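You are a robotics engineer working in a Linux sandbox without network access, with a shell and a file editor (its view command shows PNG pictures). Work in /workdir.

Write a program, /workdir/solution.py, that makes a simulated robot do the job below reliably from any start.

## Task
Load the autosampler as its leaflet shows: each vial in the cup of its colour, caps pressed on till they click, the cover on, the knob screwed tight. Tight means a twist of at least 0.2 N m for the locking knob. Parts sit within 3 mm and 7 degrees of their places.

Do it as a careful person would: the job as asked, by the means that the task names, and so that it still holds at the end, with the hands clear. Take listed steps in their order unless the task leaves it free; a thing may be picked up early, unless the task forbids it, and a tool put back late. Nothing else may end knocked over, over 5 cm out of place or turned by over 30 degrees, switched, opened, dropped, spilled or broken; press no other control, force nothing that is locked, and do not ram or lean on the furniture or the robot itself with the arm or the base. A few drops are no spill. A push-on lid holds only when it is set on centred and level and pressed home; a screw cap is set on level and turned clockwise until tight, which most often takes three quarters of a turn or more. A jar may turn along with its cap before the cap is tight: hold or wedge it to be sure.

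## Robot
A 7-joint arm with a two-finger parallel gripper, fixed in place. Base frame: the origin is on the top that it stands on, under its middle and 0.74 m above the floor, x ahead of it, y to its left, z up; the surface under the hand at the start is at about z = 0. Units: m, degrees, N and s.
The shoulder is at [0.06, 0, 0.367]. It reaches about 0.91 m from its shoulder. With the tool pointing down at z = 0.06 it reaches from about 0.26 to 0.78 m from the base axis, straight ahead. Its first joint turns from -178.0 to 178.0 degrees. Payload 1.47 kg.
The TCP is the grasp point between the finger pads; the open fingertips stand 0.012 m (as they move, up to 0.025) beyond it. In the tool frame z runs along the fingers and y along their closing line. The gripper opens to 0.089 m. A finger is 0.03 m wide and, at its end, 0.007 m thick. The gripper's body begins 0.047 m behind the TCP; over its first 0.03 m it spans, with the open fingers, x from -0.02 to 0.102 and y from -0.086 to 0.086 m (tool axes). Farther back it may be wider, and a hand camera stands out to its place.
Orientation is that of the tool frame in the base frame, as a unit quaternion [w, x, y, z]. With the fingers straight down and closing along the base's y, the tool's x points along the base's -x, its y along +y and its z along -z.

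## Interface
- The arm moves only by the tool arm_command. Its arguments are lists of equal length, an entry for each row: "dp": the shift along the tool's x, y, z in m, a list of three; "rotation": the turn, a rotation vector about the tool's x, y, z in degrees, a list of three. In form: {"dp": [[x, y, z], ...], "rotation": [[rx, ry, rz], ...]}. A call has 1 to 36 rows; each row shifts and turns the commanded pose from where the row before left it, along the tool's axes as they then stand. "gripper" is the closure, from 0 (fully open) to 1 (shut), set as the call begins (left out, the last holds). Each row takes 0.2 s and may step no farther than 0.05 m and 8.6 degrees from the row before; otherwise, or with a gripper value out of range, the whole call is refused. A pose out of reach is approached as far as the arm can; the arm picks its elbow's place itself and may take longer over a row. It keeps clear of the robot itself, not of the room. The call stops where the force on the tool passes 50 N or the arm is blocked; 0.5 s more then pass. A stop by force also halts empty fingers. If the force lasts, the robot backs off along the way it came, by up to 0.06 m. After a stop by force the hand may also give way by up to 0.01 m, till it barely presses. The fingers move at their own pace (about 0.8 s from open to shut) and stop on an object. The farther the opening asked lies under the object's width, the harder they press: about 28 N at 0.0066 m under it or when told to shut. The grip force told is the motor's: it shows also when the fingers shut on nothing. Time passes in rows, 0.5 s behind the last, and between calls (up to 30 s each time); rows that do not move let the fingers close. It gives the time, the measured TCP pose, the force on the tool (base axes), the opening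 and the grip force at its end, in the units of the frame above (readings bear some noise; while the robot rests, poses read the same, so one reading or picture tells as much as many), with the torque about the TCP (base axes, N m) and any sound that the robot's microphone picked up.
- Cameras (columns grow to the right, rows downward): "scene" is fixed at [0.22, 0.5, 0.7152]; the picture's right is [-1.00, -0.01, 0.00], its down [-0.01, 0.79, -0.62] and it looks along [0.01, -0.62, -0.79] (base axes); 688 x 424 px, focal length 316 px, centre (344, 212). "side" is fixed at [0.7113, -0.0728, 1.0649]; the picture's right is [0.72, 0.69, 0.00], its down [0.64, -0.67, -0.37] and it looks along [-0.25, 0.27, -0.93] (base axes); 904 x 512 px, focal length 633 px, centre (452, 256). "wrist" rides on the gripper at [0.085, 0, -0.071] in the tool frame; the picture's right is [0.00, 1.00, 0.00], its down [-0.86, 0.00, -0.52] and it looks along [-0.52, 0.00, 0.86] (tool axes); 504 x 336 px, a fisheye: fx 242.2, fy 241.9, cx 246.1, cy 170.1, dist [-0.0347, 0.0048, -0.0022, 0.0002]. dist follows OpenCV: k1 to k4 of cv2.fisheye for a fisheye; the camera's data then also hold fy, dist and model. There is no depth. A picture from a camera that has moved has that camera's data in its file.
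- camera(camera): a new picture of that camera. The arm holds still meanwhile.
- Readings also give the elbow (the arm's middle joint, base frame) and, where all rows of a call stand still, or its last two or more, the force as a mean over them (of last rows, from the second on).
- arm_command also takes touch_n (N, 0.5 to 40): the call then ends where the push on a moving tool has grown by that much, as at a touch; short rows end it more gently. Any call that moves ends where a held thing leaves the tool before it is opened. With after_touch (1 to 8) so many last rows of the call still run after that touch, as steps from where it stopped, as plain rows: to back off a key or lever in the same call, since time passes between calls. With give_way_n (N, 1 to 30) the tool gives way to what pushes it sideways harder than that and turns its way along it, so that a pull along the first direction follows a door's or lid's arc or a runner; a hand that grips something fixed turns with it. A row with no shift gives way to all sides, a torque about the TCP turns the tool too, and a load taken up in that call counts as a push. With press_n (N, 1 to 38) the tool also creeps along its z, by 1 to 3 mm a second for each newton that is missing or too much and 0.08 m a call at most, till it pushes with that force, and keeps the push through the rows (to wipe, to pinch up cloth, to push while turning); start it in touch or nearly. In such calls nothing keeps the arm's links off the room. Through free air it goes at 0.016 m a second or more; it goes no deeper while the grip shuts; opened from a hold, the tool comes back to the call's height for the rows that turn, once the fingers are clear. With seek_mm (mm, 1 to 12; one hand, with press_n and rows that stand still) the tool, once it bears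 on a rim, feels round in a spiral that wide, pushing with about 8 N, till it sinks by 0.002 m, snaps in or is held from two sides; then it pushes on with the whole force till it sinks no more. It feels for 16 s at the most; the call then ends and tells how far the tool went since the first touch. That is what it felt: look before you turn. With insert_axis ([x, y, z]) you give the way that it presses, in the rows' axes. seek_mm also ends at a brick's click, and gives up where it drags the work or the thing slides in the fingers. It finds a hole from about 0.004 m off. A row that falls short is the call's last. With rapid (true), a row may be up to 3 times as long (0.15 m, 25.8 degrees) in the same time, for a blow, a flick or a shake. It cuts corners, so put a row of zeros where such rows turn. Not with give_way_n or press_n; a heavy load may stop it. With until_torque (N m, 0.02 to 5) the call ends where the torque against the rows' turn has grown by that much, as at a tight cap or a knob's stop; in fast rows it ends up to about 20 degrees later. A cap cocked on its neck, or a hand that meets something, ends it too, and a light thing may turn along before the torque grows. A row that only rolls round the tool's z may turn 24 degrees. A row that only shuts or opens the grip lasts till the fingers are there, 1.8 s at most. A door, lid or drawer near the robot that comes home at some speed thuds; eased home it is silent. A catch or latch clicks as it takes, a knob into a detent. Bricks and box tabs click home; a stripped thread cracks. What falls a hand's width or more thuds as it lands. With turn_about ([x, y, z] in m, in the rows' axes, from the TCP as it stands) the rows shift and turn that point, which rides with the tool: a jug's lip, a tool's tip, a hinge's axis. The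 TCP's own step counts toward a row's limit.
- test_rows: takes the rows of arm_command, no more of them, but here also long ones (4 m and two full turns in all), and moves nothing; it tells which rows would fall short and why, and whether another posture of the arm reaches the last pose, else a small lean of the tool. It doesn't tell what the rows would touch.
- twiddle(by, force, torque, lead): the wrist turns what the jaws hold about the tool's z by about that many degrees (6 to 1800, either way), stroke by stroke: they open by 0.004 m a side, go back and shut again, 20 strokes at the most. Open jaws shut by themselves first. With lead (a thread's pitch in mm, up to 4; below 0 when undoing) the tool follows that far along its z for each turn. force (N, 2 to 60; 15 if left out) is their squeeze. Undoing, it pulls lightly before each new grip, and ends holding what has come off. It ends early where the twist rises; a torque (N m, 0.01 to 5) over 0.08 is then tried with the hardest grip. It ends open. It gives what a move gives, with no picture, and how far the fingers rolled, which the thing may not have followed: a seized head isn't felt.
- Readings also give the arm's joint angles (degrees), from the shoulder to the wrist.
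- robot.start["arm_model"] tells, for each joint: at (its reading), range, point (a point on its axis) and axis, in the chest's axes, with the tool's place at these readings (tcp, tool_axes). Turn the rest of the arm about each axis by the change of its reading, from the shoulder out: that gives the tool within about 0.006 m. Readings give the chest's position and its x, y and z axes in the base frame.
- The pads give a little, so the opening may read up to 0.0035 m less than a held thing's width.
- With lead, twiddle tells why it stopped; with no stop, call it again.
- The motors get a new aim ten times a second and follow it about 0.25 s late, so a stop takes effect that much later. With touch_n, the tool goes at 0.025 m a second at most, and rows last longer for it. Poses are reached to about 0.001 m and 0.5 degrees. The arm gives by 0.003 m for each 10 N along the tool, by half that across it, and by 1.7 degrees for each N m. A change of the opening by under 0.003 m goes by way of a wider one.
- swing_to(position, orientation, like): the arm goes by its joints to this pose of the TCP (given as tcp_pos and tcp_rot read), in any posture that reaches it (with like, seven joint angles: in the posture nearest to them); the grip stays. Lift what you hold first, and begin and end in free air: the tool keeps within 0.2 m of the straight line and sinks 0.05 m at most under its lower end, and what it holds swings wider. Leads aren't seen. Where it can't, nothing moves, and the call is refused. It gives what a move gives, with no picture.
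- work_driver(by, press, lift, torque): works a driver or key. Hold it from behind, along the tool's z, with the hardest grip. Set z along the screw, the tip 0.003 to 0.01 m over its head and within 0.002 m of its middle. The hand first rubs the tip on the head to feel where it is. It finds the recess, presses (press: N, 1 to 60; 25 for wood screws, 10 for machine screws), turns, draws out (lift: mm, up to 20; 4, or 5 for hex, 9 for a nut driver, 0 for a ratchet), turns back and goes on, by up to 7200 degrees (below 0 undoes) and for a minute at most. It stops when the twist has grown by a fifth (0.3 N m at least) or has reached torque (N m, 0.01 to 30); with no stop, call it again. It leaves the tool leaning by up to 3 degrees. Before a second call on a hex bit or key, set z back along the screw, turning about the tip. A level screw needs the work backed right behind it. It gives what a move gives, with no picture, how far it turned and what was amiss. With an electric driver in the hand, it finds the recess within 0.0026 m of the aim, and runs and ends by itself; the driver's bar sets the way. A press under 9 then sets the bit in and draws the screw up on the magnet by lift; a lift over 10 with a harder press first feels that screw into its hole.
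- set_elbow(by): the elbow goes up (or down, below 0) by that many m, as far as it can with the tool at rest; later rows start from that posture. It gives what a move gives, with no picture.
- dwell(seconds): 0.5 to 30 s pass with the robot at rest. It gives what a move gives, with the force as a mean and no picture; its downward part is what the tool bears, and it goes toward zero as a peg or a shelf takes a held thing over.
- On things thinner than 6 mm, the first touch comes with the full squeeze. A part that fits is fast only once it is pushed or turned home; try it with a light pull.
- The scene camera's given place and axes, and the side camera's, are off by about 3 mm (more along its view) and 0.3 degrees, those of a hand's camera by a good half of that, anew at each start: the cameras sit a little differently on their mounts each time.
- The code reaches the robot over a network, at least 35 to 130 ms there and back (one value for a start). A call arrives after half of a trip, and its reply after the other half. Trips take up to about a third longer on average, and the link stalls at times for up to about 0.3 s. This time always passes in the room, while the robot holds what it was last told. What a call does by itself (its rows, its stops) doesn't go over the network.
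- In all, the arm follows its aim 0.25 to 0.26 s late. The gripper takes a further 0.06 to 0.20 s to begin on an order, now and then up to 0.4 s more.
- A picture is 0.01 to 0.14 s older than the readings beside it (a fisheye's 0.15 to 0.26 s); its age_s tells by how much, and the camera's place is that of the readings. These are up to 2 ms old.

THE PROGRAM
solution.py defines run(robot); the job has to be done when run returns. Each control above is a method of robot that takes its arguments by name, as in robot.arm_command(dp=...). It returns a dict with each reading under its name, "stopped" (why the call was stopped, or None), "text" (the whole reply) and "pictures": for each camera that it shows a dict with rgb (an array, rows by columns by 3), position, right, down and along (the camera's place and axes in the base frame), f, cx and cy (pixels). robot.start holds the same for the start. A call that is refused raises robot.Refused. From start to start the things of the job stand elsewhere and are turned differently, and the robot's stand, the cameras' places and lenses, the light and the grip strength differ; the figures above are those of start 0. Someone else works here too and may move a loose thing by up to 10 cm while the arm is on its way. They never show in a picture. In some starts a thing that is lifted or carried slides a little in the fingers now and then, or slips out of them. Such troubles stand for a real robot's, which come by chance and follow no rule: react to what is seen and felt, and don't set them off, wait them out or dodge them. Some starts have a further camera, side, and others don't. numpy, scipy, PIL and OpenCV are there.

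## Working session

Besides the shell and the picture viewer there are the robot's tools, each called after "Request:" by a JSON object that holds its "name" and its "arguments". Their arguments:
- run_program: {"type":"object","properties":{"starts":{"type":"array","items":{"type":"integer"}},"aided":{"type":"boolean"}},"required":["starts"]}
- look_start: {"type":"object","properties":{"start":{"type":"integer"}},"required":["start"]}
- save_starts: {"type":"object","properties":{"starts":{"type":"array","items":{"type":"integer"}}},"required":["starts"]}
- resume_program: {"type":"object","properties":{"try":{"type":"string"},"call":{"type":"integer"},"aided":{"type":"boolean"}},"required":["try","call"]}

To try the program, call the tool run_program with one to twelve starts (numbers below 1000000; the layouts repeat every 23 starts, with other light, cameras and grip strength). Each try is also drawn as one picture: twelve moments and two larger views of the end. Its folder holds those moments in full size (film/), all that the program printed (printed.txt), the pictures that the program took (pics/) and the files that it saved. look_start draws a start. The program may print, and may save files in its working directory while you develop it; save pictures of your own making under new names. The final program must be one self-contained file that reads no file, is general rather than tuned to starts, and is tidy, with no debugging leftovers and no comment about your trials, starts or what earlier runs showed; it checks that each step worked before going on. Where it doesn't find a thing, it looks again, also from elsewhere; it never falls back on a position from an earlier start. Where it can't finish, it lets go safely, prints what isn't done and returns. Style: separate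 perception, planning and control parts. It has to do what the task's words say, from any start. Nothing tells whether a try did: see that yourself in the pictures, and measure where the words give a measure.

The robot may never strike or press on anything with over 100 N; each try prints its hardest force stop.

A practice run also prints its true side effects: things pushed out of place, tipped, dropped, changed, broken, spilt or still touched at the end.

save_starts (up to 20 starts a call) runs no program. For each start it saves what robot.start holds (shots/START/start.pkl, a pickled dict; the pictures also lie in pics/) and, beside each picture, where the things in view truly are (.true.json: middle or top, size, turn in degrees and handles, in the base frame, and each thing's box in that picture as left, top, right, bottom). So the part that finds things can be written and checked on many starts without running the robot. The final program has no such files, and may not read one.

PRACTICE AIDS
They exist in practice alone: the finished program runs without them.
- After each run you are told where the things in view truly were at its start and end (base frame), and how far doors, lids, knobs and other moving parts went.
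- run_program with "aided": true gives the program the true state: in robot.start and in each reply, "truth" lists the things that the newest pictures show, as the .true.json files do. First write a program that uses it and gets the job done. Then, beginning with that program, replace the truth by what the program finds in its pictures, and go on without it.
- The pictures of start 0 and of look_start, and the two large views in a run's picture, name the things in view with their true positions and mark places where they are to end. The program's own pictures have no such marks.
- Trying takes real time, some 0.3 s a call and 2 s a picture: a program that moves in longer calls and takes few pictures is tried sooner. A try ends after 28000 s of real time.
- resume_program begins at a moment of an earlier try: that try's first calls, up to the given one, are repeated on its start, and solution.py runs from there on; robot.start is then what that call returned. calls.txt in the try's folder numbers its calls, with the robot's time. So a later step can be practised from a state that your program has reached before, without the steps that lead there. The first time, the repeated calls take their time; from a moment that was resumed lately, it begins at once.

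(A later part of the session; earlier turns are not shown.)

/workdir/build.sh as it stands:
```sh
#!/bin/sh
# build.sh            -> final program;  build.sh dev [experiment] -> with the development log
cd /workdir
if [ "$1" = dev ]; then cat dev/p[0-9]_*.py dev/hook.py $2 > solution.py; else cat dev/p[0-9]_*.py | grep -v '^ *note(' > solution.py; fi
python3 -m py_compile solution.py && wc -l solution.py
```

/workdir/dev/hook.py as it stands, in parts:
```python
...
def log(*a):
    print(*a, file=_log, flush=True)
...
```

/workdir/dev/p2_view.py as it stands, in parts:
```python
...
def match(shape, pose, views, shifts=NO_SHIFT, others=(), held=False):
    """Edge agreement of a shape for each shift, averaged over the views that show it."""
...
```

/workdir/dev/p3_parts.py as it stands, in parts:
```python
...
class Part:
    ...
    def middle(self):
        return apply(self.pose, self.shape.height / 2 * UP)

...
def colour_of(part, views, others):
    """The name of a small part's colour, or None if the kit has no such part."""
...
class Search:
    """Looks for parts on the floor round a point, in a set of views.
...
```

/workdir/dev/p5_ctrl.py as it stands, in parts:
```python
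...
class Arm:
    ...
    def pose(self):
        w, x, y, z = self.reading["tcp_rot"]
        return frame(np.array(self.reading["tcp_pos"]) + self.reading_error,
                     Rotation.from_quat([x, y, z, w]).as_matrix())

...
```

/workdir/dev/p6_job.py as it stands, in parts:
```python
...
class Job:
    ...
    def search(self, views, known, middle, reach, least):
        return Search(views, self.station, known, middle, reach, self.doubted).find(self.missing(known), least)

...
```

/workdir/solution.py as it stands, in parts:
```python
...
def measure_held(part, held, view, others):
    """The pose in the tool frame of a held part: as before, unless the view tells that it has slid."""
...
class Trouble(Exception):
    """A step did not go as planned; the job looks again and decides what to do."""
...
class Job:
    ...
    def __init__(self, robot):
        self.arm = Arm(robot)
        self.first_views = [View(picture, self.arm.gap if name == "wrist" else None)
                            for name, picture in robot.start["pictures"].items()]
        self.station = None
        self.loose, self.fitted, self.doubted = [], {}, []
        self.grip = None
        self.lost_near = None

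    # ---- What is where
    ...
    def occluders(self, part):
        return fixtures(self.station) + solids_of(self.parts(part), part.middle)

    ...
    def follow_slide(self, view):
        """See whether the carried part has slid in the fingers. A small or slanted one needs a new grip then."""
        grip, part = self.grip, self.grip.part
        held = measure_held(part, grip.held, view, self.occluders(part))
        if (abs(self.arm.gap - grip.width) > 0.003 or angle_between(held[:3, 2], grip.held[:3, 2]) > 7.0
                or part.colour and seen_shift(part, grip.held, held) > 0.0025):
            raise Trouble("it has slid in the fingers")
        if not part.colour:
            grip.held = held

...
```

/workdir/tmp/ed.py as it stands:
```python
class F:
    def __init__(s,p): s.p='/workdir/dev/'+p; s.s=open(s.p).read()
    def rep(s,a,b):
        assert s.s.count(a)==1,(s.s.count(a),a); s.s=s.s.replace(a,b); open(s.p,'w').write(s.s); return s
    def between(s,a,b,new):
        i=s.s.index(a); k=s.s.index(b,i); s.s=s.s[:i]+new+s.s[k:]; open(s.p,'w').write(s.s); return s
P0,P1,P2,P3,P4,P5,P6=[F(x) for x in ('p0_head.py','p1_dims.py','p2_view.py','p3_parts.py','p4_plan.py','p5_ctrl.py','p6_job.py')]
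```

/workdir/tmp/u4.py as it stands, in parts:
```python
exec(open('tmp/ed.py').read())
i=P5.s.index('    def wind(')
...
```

```bash
cd /workdir; awk '/^SLOT white vial/{f=1} f' runs/045_start326/log.txt | grep -v '^  #' | head -8 | cut -c1-150;  awk '/^SLOT blue cap at cup 4/{f=1} f' runs/045_start326/log.txt | head -16 | cut -c1-200; echo; awk '/^SLOT red cap at cup 8/{f=1} f' runs/045_start326/log.txt | head -26 | cut -c1-220; grep -h "slipped\|has slid" runs/0[2-4]*/printed.txt | grep -v INJECT | sed -E 's/ at cup [0-9]//' | sort | uniq -c | sort -rn | head -20
```

```text
SLOT white vial at cup 1
hover white vial was [553.7 -26.4   0. ] d [ 0.8 -0.9  0. ] rot [0. 0. 0.] score 0.47
picked white vial was [554.5 -27.3   0. ] d [-0.  -0.1 -0. ] rot [  0.   0. 180.] score 0.55
held white vial was [ 0.1  0.1 49.6] d [-0.3  0.1 -0.8] rot [ 0.  -0.5 -0. ] score 0.53
  before 0.5
seated white vial was [ 501.3 -266.2   56. ] d [-0.4 -0.2  0. ] rot [0. 0. 0.] score 0.52
SLOT brown vial at cup 2
hover brown vial was [646.  -67.7   0. ] d [-0.9 -0.2  0. ] rot [0. 0. 0.] score 0.76
SLOT blue cap at cup 4
  #246 531.7 arm_c n1 {'gripper': 0.545} -> [ 439.9 -325.4  172.3] r2 t0.4 F [ 0.2 -0.2  0.3]  g40.5/0 q3=-14 
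  #247 536.2 arm_c n19  -> [431.  -49.1  97.7] r0 t-0.2 F [ 0.2 -0.3 -0.1]  g40.5/0 q3=0 
  #248 picture 71 rerr [ 0.5 -0.6  0. ] pose-aim [ 0.  -0.1  0.4]
hover blue cap was [431.4 -48.7   0. ] d [-0.5 -0.1  0. ] rot [0. 0. 0.] score 0.93
  #249 538.3 arm_c n7  -> [430.4 -49.   72.8] r0 t0.5 F [-0.   0.2  0.1]  g40.5/0 q3=0 
  #250 541.5 arm_c n13 {'touch_n': 4.0} -> [432.4 -48.   26.8] r0 t0.2 F [-0.  -0.1 -0.2]  g40.5/0 q3=0 
  #251 542.6 arm_c n3 {'touch_n': 4.0} -> [430.4 -48.7  26.7] r-0 t-0.1 F [-0.2 -0.2 -0.1]  g40.5/0 q3=0 
  #252 543.8 arm_c n1 {'gripper': 1.0} -> [430.4 -48.7  26.6] r-0 t-0.1 F [-0.3 -0.  -0. ]  g23.3/27 q3=0 
  #253 picture 72 rerr [ 0.6 -0.4 -0.2] pose-aim [-0.2  0.3 -0.5]
picked blue cap was [430.9 -48.8   0. ] d [ 0.   0.2 -0. ] rot [ -0.    0.  172.2] score 0.75
  #254 550.7 arm_c n30  -> [ 457.  -368.5  142.5] r-3 t-0.1 F [-0.1 -0.2 -0.2]  g23.3/27 q3=-16 
  #255 picture 73 rerr [ 0.3 -0.9  0.1] pose-aim [-0.4 -0.8  0.4]
held blue cap was [ 0.5 -0.  26.4] d [0.6 0.  4.5] rot [ 0.  -0.9 -0. ] score 0.64
  before 0.2
TROUBLE it has slid in the fingers

SLOT red cap at cup 8
  #320 680.8 arm_c n1 {'gripper': 0.545} -> [ 560.9 -325.6  168.7] r3 t0.0 F [ 0.1 -0.2 -0.1]  g40.2/0 q3=-6 
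  #321 686.2 arm_c n24  -> [256.    9.2  98.6] r-3 t-15.1 F [ 0.  -0.2  0.4]  g40.2/0 q3=7 
  #322 picture 90 rerr [ 0.5 -0.5 -0.2] pose-aim [-0.1  0.3  0.2]
hover red cap was [239.7   7.4   0. ] d [-0.4 -0.1  0. ] rot [0. 0. 0.] score 0.92
  #323 688.4 arm_c n7  -> [247.3   8.4  73. ] r-2 t-15.1 F [ 0.2 -0.2 -0. ]  g40.2/0 q3=7 
  #324 691.6 arm_c n13 {'touch_n': 4.0} -> [237.5   8.8  29.6] r-3 t-15.1 F [ 0.4  0.1 -0. ]  g40.2/0 q3=3 
  #325 692.8 arm_c n3 {'touch_n': 4.0} -> [237.2   7.   29.6] r-2 t-15.1 F [ 0.1  0.  -0. ]  g40.2/0 q3=3 
  #326 693.9 arm_c n1 {'gripper': 1.0} -> [237.2   7.   29.6] r-2 t-15.1 F [ 0.2 -0.1 -0. ]  g23.4/27 q3=3 
  #327 picture 91 rerr [ 0.6 -0.4 -0.4] pose-aim [ 0.5 -0.  -0.6]
picked red cap was [239.3   7.4   0. ] d [ 0.  -0.2 -0. ] rot [  -0.   -0. -180.] score 0.75
  #328 700.4 arm_c n28  -> [418.2  12.   54.8] r-2 t-14.7 F [ 0.4  0.  -0. ]  g23.4/27 q3=8 
  #329 704.0 arm_c n17 {'touch_n': 2.0} -> [418.   14.2  28.9] r-2 t-14.7 F [ 0.6 -0.2  0.1]  g23.4/27 q3=7 {'stopped in row 15': "the force on the tool changed by as much as was asked; the commanded pose now lies on the
  #330 705.2 arm_c n1 {'gripper': 0.624} -> [417.3  15.   29.1] r-3 t-14.7 F [ 0.1  0.  -0.1]  g33.0/0 q3=7 
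  #331 707.6 arm_c n9  -> [418.9  13.9  74.5] r-2 t-14.7 F [ 0.  -0.2 -0.1]  g33.0/0 q3=8 
  #332 708.8 arm_c n1 {'gripper': 0.545} -> [418.9  13.9  74.4] r-2 t-14.7 F [-0.1 -0.   0.1]  g40.2/0 q3=8 
  #333 712.9 arm_c n17  -> [420.6  14.3  96.8] r-2 t-0.2 F [-0.1  0.   0. ]  g40.2/0 q3=8 
  #334 picture 92 rerr [ 0.7 -0.6 -0.5] pose-aim [ 0.2 -0.2 -0.2]
hover red cap was [420.1  14.2   0. ] d [0. 0. 0.] rot [0. 0. 0.] score 0.91
  #335 715.0 arm_c n7  -> [420.3  13.7  72.4] r-2 t-0.2 F [-0.  -0.5 -0.2]  g40.2/0 q3=6 
  #336 718.2 arm_c n13 {'touch_n': 4.0} -> [420.2  13.9  26.3] r-2 t-0.0 F [-0.2  0.3 -0.1]  g40.2/0 q3=1 
  #337 719.4 arm_c n1 {'gripper': 1.0} -> [420.2  13.9  26.4] r-2 t-0.0 F [ 0.2  0.1 -0. ]  g23.3/27 q3=1 
  #338 picture 93 rerr [ 0.4 -0.5 -0.2] pose-aim [-0.2 -0.   0.1]
picked red cap was [420.1  14.3   0. ] d [ 0.  -0.4  0. ] rot [-0.   0.   0.1] score 0.76
  #339 724.3 arm_c n28  -> [ 534.9 -233.9  152.4] r0 t0.0 F [-0.5 -0.2  0.5]  g0.0/20 q3=-3 {'heard': 'thud', 'stopped in row 21': 'the held thing left the tool; the commanded pose is now the measured one'}
TROUBLE it slipped out of the fingers
     39 blue cap: it slipped out of the fingers
     20 blue cap: it has slid in the fingers
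     18 white cap: it slipped out of the fingers
     18 cover: it slipped out of the fingers
     14 red cap: it slipped out of the fingers
      6 orange knob: it slipped out of the fingers
      6 carousel: it slipped out of the fingers
      4 white cap: it has slid in the fingers
      4 brown vial: it slipped out of the fingers
      2 teal vial: it slipped out of the fingers
      2 red cap: it has slid in the fingers
      1 orange vial: it slipped out of the fingers
```

View /workdir/runs/045_start326/film.png

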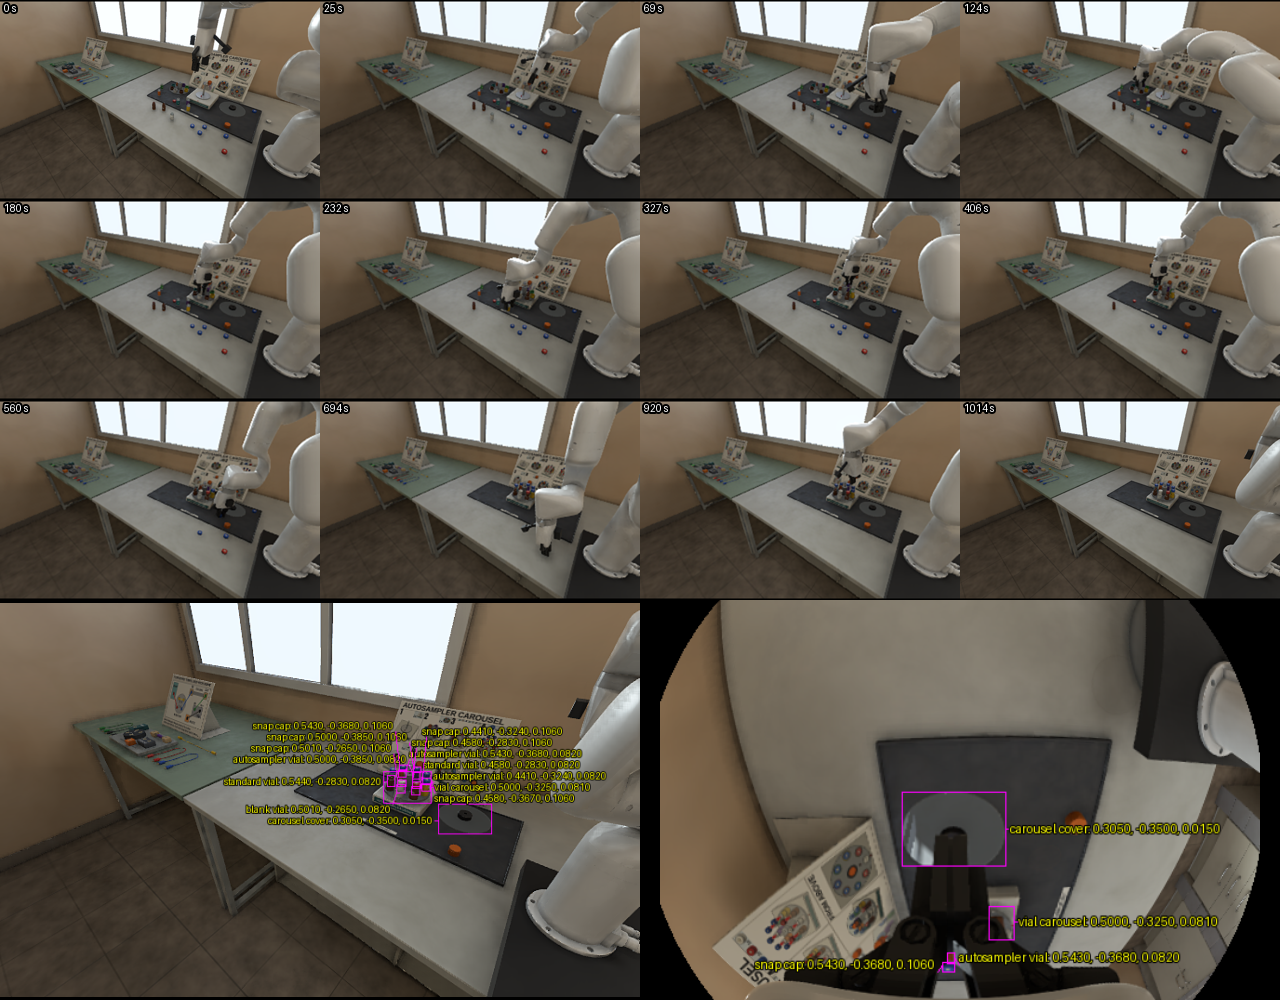

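```bash
cd /workdir; cat > tmp/v6.py <<'EOF'
import glob,re,numpy as np
for d in sorted(glob.glob('runs/0[2-4]*')):
    try: L=open(d+'/log.txt').read().split('\n')
    except: continue
    for i,l in enumerate(L):
        if 'held thing left' in l and not any('INJECT' in x for x in L[max(0,i-3):i+3]):
            pk=[x for x in L[:i] if x.startswith('picked')]
            if not pk: continue
            pk=pk[-1]; p=np.array(re.search(r'was \[([^\]]*)\]',pk).group(1).split(),float)
            q=np.array(re.search(r'-> \[([^\]]*)\]',l).group(1).split(),float)
            n=re.search(r' n(\d+)',l).group(1); row=re.search(r'row (\d+)',l); name=pk[7:pk.index(' was')]
            nxt=[x for x in L[i:] if x.startswith('hover '+name)]
            r=np.array(re.search(r'was \[([^\]]*)\]',nxt[0]).group(1).split(),float) if nxt else None
            near=[x for x in L[i:] if x.startswith('near')][:1]
            lean=re.search(r", ([\d.]+), array",near[0]).group(1) if near and 'array' in near[0] else '-'
            print(d[5:].replace('_start','/'),name.ljust(12),'row',row and row.group(1),'/',n,'z%.0f'%q[2],'from pick %.0f'%np.hypot(*(q-p)[:2]),'landed %s away'%('%.0f'%np.hypot(*(r-q)[:2]) if r is not None else '??'),'lean',lean)
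EOF
python3 tmp/v6.py
```

```text
021/47 white cap    row 3 / 23 z48 from pick 181 landed 13 away lean 0.0
021/48 blue cap     row 22 / 31 z128 from pick 240 landed 107 away lean 0.0
025/111 blue cap     row 15 / 36 z126 from pick 7 landed 42 away lean 0.0
027/108 carousel     row 1 / 3 z210 from pick 192 landed ?? away lean -
028/101 blue cap     row 20 / 31 z150 from pick 150 landed 166 away lean 0.0
028/48 blue cap     row 10 / 32 z123 from pick 1 landed 9 away lean 0.0
028/48 blue cap     row 2 / 3 z61 from pick 35 landed 27 away lean 0.0
030/107 cover        row 13 / 19 z105 from pick 1 landed 4 away lean 0.0
033/310 red cap      row 16 / 25 z179 from pick 85 landed 74 away lean 0.0
033/310 blue cap     row 18 / 29 z230 from pick 146 landed 115 away lean 0.0
045/326 red cap      row 21 / 28 z152 from pick 273 landed ?? away lean -
```

```bash
cd /workdir && cat > dev/e17.py <<'EOF'

# ---- experiment: white parts show very poorly on the pale bench
SLOTS = [SLOTS[0], SLOTS[1], SLOTS[9]]
_polish, _confirm = Search._polish, confirm
def _dim_polish(self, part):
    part = _polish(self, part)
    if part.kind == "vial" and part.middle[2] < 0.029 and colour_of(part, self.views, []) == "white":
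        part.score *= 0.7
    return part
Search._polish = _dim_polish
def confirm(part, view, others, reach=0.005):
    return None if part.colour == "white" and part.pose[2, 3] < 0.003 else _confirm(part, view, others, reach)
EOF
sh build.sh dev dev/e17.py
```

```text
2038 solution.py
```

Request:
{"name": "run_program", "arguments": {"starts": [326,312]}}

```text
start 326: the program ran to its end; ended at 937 s after 291 calls; force stops 0; side effects: none; picture: runs/046_start326/film.png
truly, at the start (base frame, m): vial carousel middle [0.705, -0.35, 0.039], turned 180.0 degrees; blank vial middle [0.554, -0.027, 0.026], turned 45.0 degrees; standard vial middle [0.645, -0.067, 0.026], turned 177.0 degrees; autosampler vial middle [0.516, -0.15, 0.032], turned -44.0 degrees; autosampler vial middle [0.82, -0.27, 0.032], turned 67.0 degrees; autosampler vial middle [0.549, -0.206, 0.032], turned -147.0 degrees; autosampler vial middle [0.776, -0.182, 0.032], turned -97.0 degrees; autosampler vial middle [0.602, -0.166, 0.032], turned -132.0 degrees; standard vial middle [0.703, -0.038, 0.026], turned -44.0 degrees; carousel cover middle [0.305, -0.35, 0.015], turned 180.0 degrees; snap cap middle [0.106, -0.357, 0.006], turned -80.0 degrees; snap cap middle [0.642, -0.184, 0.012], turned 91.0 degrees; snap cap middle [0.188, -0.403, 0.012], turned 46.0 degrees; snap cap middle [0.431, -0.048, 0.006], turned -85.0 degrees; snap cap middle [0.375, -0.083, 0.006], turned 175.0 degrees; snap cap middle [0.377, -0.028, 0.006], turned -147.0 degrees
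truly, at the end (base frame, m): vial carousel middle [0.5, -0.325, 0.081], turned 180.0 degrees; blank vial middle [0.501, -0.265, 0.082], turned -1.0 degrees; standard vial middle [0.645, -0.067, 0.026], turned 177.0 degrees; autosampler vial middle [0.516, -0.15, 0.032], turned -44.0 degrees; autosampler vial middle [0.82, -0.27, 0.032], turned 67.0 degrees; autosampler vial middle [0.549, -0.206, 0.032], turned -147.0 degrees; autosampler vial middle [0.776, -0.182, 0.032], turned -97.0 degrees; autosampler vial middle [0.602, -0.166, 0.032], turned -132.0 degrees; standard vial middle [0.703, -0.038, 0.026], turned -44.0 degrees; carousel cover middle [0.305, -0.35, 0.015], turned -180.0 degrees; snap cap middle [0.501, -0.265, 0.106], turned -35.0 degrees; snap cap middle [0.642, -0.184, 0.012], turned 92.0 degrees; snap cap middle [0.188, -0.403, 0.012], turned 46.0 degrees; snap cap middle [0.431, -0.048, 0.006], turned -85.0 degrees; snap cap middle [0.375, -0.083, 0.006], turned 175.0 degrees; snap cap middle [0.377, -0.028, 0.006], turned -147.0 degrees
white vial at cup 1: it is not where it was
white cap at cup 1: it is not where it was
The autosampler is loaded.

start 312: the program ran to its end; ended at 896 s after 284 calls; force stops 0; side effects: none; picture: runs/046_start312/film.png
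truly, at the start (base frame, m): vial carousel middle [0.746, 0.251, 0.039], turned -135.0 degrees; blank vial middle [0.42, 0.47, 0.026], turned -169.0 degrees; standard vial middle [0.494, 0.25, 0.032], turned 130.0 degrees; autosampler vial middle [0.783, 0.37, 0.032], turned 178.0 degrees; autosampler vial middle [0.448, 0.199, 0.032], turned 6.0 degrees; autosampler vial middle [0.379, 0.158, 0.032], turned -137.0 degrees; autosampler vial middle [0.438, 0.365, 0.026], turned 10.0 degrees; autosampler vial middle [0.732, 0.389, 0.032], turned 138.0 degrees; standard vial middle [0.536, 0.464, 0.026], turned -73.0 degrees; carousel cover middle [0.463, -0.032, 0.015], turned -135.0 degrees; snap cap middle [0.263, 0.038, 0.012], turned -120.0 degrees; snap cap middle [0.556, 0.27, 0.012], turned -18.0 degrees; snap cap middle [0.514, 0.292, 0.012], turned 83.0 degrees; snap cap middle [0.279, -0.154, 0.006], turned 81.0 degrees; snap cap middle [0.183, 0.218, 0.006], turned 132.0 degrees; snap cap middle [0.255, 0.236, 0.006], turned -99.0 degrees
truly, at the end (base frame, m): vial carousel middle [0.584, 0.123, 0.081], turned -135.0 degrees; blank vial middle [0.542, 0.166, 0.082], turned 146.0 degrees; standard vial middle [0.494, 0.25, 0.032], turned 130.0 degrees; autosampler vial middle [0.783, 0.37, 0.032], turned 178.0 degrees; autosampler vial middle [0.448, 0.199, 0.032], turned 6.0 degrees; autosampler vial middle [0.379, 0.158, 0.032], turned -137.0 degrees; autosampler vial middle [0.438, 0.365, 0.026], turned 10.0 degrees; autosampler vial middle [0.732, 0.389, 0.032], turned 138.0 degrees; standard vial middle [0.536, 0.464, 0.026], turned -73.0 degrees; carousel cover middle [0.463, -0.032, 0.015], turned -135.0 degrees; snap cap middle [0.542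, 0.166, 0.106], turned -121.0 degrees; snap cap middle [0.556, 0.27, 0.012], turned -18.0 degrees; snap cap middle [0.514, 0.292, 0.012], turned 83.0 degrees; snap cap middle [0.279, -0.154, 0.006], turned 81.0 degrees; snap cap middle [0.183, 0.218, 0.006], turned 132.0 degrees; snap cap middle [0.255, 0.236, 0.006], turned -99.0 degrees
white vial at cup 1: it is not where it was
The autosampler is loaded.
```

```bash
cd /workdir; for s in 326 312; do awk '/^SLOT white vial/{f=1} f' runs/046_start$s/log.txt | grep -v '^  ' | cut -c1-140; echo; done; sh build.sh; awk 'length>120' solution.py; grep -n "note(" solution.py; cat > tmp/unused.py <<'EOF'
import ast,re,collections
s=open('/workdir/solution.py').read(); t=ast.parse(s); words=collections.Counter(re.findall(r'\w+',s))
names=set()
for n in ast.walk(t):
    if isinstance(n,(ast.FunctionDef,ast.ClassDef)): names.add(n.name)
    if isinstance(n,ast.Name) and isinstance(n.ctx,ast.Store): names.add(n.id)
print([n for n in names if words[n]<2])
for f in ast.walk(t):
    if isinstance(f,ast.FunctionDef):
        st={n.id for n in ast.walk(f) if isinstance(n,ast.Name) and isinstance(n.ctx,ast.Store)}|{a.arg for a in f.args.args}
        ld={n.id for n in ast.walk(f) if isinstance(n,ast.Name) and isinstance(n.ctx,ast.Load)}
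        if st-ld-{'_','self'}: print(f.name,st-ld)
EOF
python3 tmp/unused.py; grep -n -i "trial\|earlier run\|start [0-9]\|debug" solution.py
```

```text
SLOT white vial at cup 1
all over [] [('vial', 'white')]
all over [] [('vial', 'white')]
all over [('white vial', 0.31, 0.0)] []
TROUBLE it is not where it was
SLOT white vial at cup 1
near []
all over [] [('vial', 'white')]
all over [] [('vial', 'white')]
all over [('white vial', 0.24, 0.0)] []
hover white vial was [554.6 -27.6   0. ] d [0. 0. 0.] rot [0. 0. 0.] score 0.00
picked white vial was [554.6 -27.6   0. ] d [-0.   0.4 -0. ] rot [   0.    -0.  -179.9] score 0.58
hover white vial was [ 439.9 -166.1    6. ] d [-0.3 -0.1  0. ] rot [0. 0. 0.] score 0.67
picked white vial was [ 439.6 -166.2    6. ] d [-0.2 -0.4  0. ] rot [-0.   0.   7.4] score 0.66
held white vial was [-0.2 -0.2 49.9] d [ 6.9 -0.1 -2.7] rot [-0.  7. -0.] score 0.57
seated white vial was [ 500.6 -265.7   56. ] d [-1.2  0.1  0. ] rot [0. 0. 0.] score 0.48
SLOT white cap at cup 1
TROUBLE it is not where it was
SLOT white cap at cup 1
near [('white cap', 0.8, 180.0, array([ 0.1067, -0.3574,  0.006 ]))]
hover white cap was [ 106.7 -357.4   12. ] d [ -0.5   0.1 -12. ] rot [-180.    0.   -0.] score 0.72
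hover white cap was [ 106.2 -357.3    0. ] d [0. 0. 0.] rot [0. 0. 0.] score 0.00
picked white cap was [ 106.2 -357.3    0. ] d [-0.4 -0.  -0. ] rot [  0.    0.  -82.7] score 0.54
hover white cap was [ 201.1 -307.1    6. ] d [-0.2 -0.2  0. ] rot [0. 0. 0.] score 0.92
picked white cap was [ 200.9 -307.3    6. ] d [-0.4 -0.3 -0. ] rot [-0.  -0.   7.3] score 0.66
held white cap was [-0.1 -0.  26.9] d [-0.2  0.  -1.4] rot [-0.   3.5 -0. ] score 0.53
seated white cap was [ 501.2 -265.8  100. ] d [0.1 0.6 0. ] rot [0. 0. 0.] score 0.78

SLOT white vial at cup 1
all over [] [('vial', 'white')]
all over [] [('vial', 'white')]
all over [('white vial', 0.29, 0.0)] []
TROUBLE it is not where it was
SLOT white vial at cup 1
near []
all over [] [('vial', 'white')]
all over [] [('vial', 'white')]
all over [('white vial', 0.23, 0.0)] []
hover white vial was [420.7 471.3   0. ] d [0. 0. 0.] rot [0. 0. 0.] score 0.00
picked white vial was [420.7 471.3   0. ] d [ 0.7 -0.5 -0. ] rot [   0.    -0.  -127.5] score 0.63
hover white vial was [555.6 322.5   6. ] d [-0.2 -0.2  0. ] rot [0. 0. 0.] score 0.73
picked white vial was [555.4 322.2   6. ] d [-0.3  0.5  0. ] rot [-0.   0.   0.2] score 0.72
held white vial was [-0.6  0.1 49.5] d [-0.3 -0.1 -0.3] rot [ 0.  -0.2  0. ] score 0.61
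seated white vial was [542.3 166.2  56. ] d [-0.2 -0.4  0. ] rot [0. 0. 0.] score 0.69
SLOT white cap at cup 1
hover white cap was [263.9  38.9   6. ] d [-0.4 -0.3  0. ] rot [0. 0. 0.] score 0.92
picked white cap was [263.5  38.5   6. ] d [-0.  0. -0.] rot [   0.    -0.  -172.5] score 0.78
hover white cap was [400.8  82.2   6. ] d [0.3 0.2 0. ] rot [0. 0. 0.] score 0.92
picked white cap was [401.1  82.4   6. ] d [ 0.  -0.1 -0. ] rot [ 0.   0.  15.4] score 0.67
held white cap was [-0.5  0.  26.9] d [ 0.3 -0.  -2.1] rot [ 0.  -0.3  0. ] score 0.58
seated white cap was [542.3 166.3 100. ] d [ 0.3 -0.3  0. ] rot [0. 0. 0.] score 0.78

1980 solution.py
[]
1796:            if part.kind == "cover":  # the flats of its hub do not show, so they are sought by trial
```

```bash
cd /workdir && cat > tmp/v7.py <<'EOF'
import glob,re,collections,numpy as np
S=collections.defaultdict(list)
for d in sorted(glob.glob('runs/04[256]_*')+glob.glob('runs/033_*')+glob.glob('runs/025_*')+glob.glob('runs/031_*')):
    L=open(d+'/log.txt').read().split('\n')
    for i,l in enumerate(L):
        m=re.match(r'held (?:(\w+) )?(vial|cap|cover|carousel|knob) was.* d \[([^\]]*)\] rot \[([^\]]*)\] score ([-\d.]+)',l)
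        if m:
            dd=np.array(m.group(3).split(),float); rot=np.linalg.norm(np.array(m.group(4).split(),float))
            if np.linalg.norm(dd)>2.5 or rot>7: S[m.group(2),m.group(1)=='white'].append((round(float(m.group(5))-float(L[i+1].split()[-1]),2),d[5:8]+'/'+d[14:],dd.tolist(),round(rot),L[i+2].startswith('TROUBLE')))
for k in sorted(S):
    print(k,len(S[k])); [print('   ',x) for x in sorted(S[k])[::-1][:7]]
EOF
python3 tmp/v7.py
```

```text
('cap', False) 57
    (0.54, '033/307', [-1.6, 0.2, -2.4], 0, True)
    (0.45, '033/307', [0.5, 0.2, -2.8], 4, False)
    (0.44, '045/326', [0.6, 0.0, 4.5], 1, True)
    (0.44, '042/325', [-2.7, 0.1, -0.3], 3, False)
    (0.43, '033/312', [-2.8, 0.0, -0.1], 3, False)
    (0.36, '025/111', [-2.7, 0.0, 0.3], 3, True)
    (0.36, '025/110', [-6.0, 0.0, 1.6], 24, True)
('cap', True) 6
    (0.57, '025/111', [-2.6, 0.1, -2.3], 5, True)
    (0.36, '033/310', [0.6, 0.2, -2.5], 0, False)
    (0.31, '042/319', [-2.6, 0.3, -0.0], 4, False)
    (0.27, '025/102', [2.6, 0.3, -4.3], 1, True)
    (0.15, '025/102', [4.9, -0.0, -5.5], 5, True)
    (0.07, '042/321', [-2.8, 0.4, 1.7], 1, False)
('carousel', False) 1
    (0.44, '042/318', [-0.3, -0.0, 7.0], 0, False)
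('cover', False) 2
    (0.42, '042/318', [-0.5, 0.0, 3.7], 1, False)
    (0.28, '042/319', [-0.3, 0.0, 3.1], 0, False)
('knob', False) 5
    (0.09, '042/323', [-2.4, -0.1, 1.5], 4, False)
    (0.09, '025/111', [-3.0, 0.1, 2.1], 2, False)
    (0.04, '042/319', [1.9, -0.0, -2.2], 4, False)
    (0.03, '033/305', [-2.5, 0.1, 1.2], 4, False)
    (0.03, '025/100', [-1.5, 0.0, 2.3], 1, False)
('vial', True) 10
    (0.21, '046/326', [6.9, -0.1, -2.7], 7, False)
    (0.12, '042/319', [7.0, 0.5, -2.9], 7, False)
    (0.09, '042/324', [6.7, 0.3, -1.9], 7, False)
    (0.08, '042/323', [6.5, 0.2, -1.9], 7, False)
    (0.08, '025/103', [6.9, 0.4, -1.4], 8, False)
    (0.07, '045/305', [7.0, 0.2, -1.9], 8, False)
    (0.07, '025/106', [7.6, 0.4, -2.2], 7, False)
```

```bash
cd /workdir && cat > tmp/u5.py <<'EOF'
exec(open('tmp/ed.py').read())
P6.rep('''        """See whether the carried part has slid in the fingers. A small or slanted one needs a new grip then."""
        grip, part = self.grip, self.grip.part
        held = measure_held(part, grip.held, view, self.occluders(part))
''','''        """See whether the carried part has slid in the fingers. A small or slanted one needs a new grip then.

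        If it looks so grip after grip, the picture misleads, and the part is fitted by feel.
        """
        grip, part = self.grip, self.grip.part
        held = measure_held(part, grip.held, view, self.occluders(part)) if self.slides[part] < 3 else grip.held
''')
P6.rep('''            raise Trouble("it has slid in the fingers")''','''            self.slides[part] += 1
            raise Trouble("it has slid in the fingers")''')
P6.rep('''        self.grip = None
        self.lost_near = None
''','''        self.grip, self.slides = None, Counter()
        self.lost_near = None
''')
P6.rep("so they are sought by trial","so the next grip takes another angle")
EOF
python3 tmp/u5.py; sh build.sh; awk 'length>120' solution.py; python3 tmp/unused.py; grep -n "^class Part" -B1 solution.py; grep -n "open(\|note(\|truth" solution.py; cp solution.py old/final_047.py; cp -r dev old/dev_047
```

```text
1984 solution.py
[]
608-@dataclass(eq=False)
609:class Part:
```

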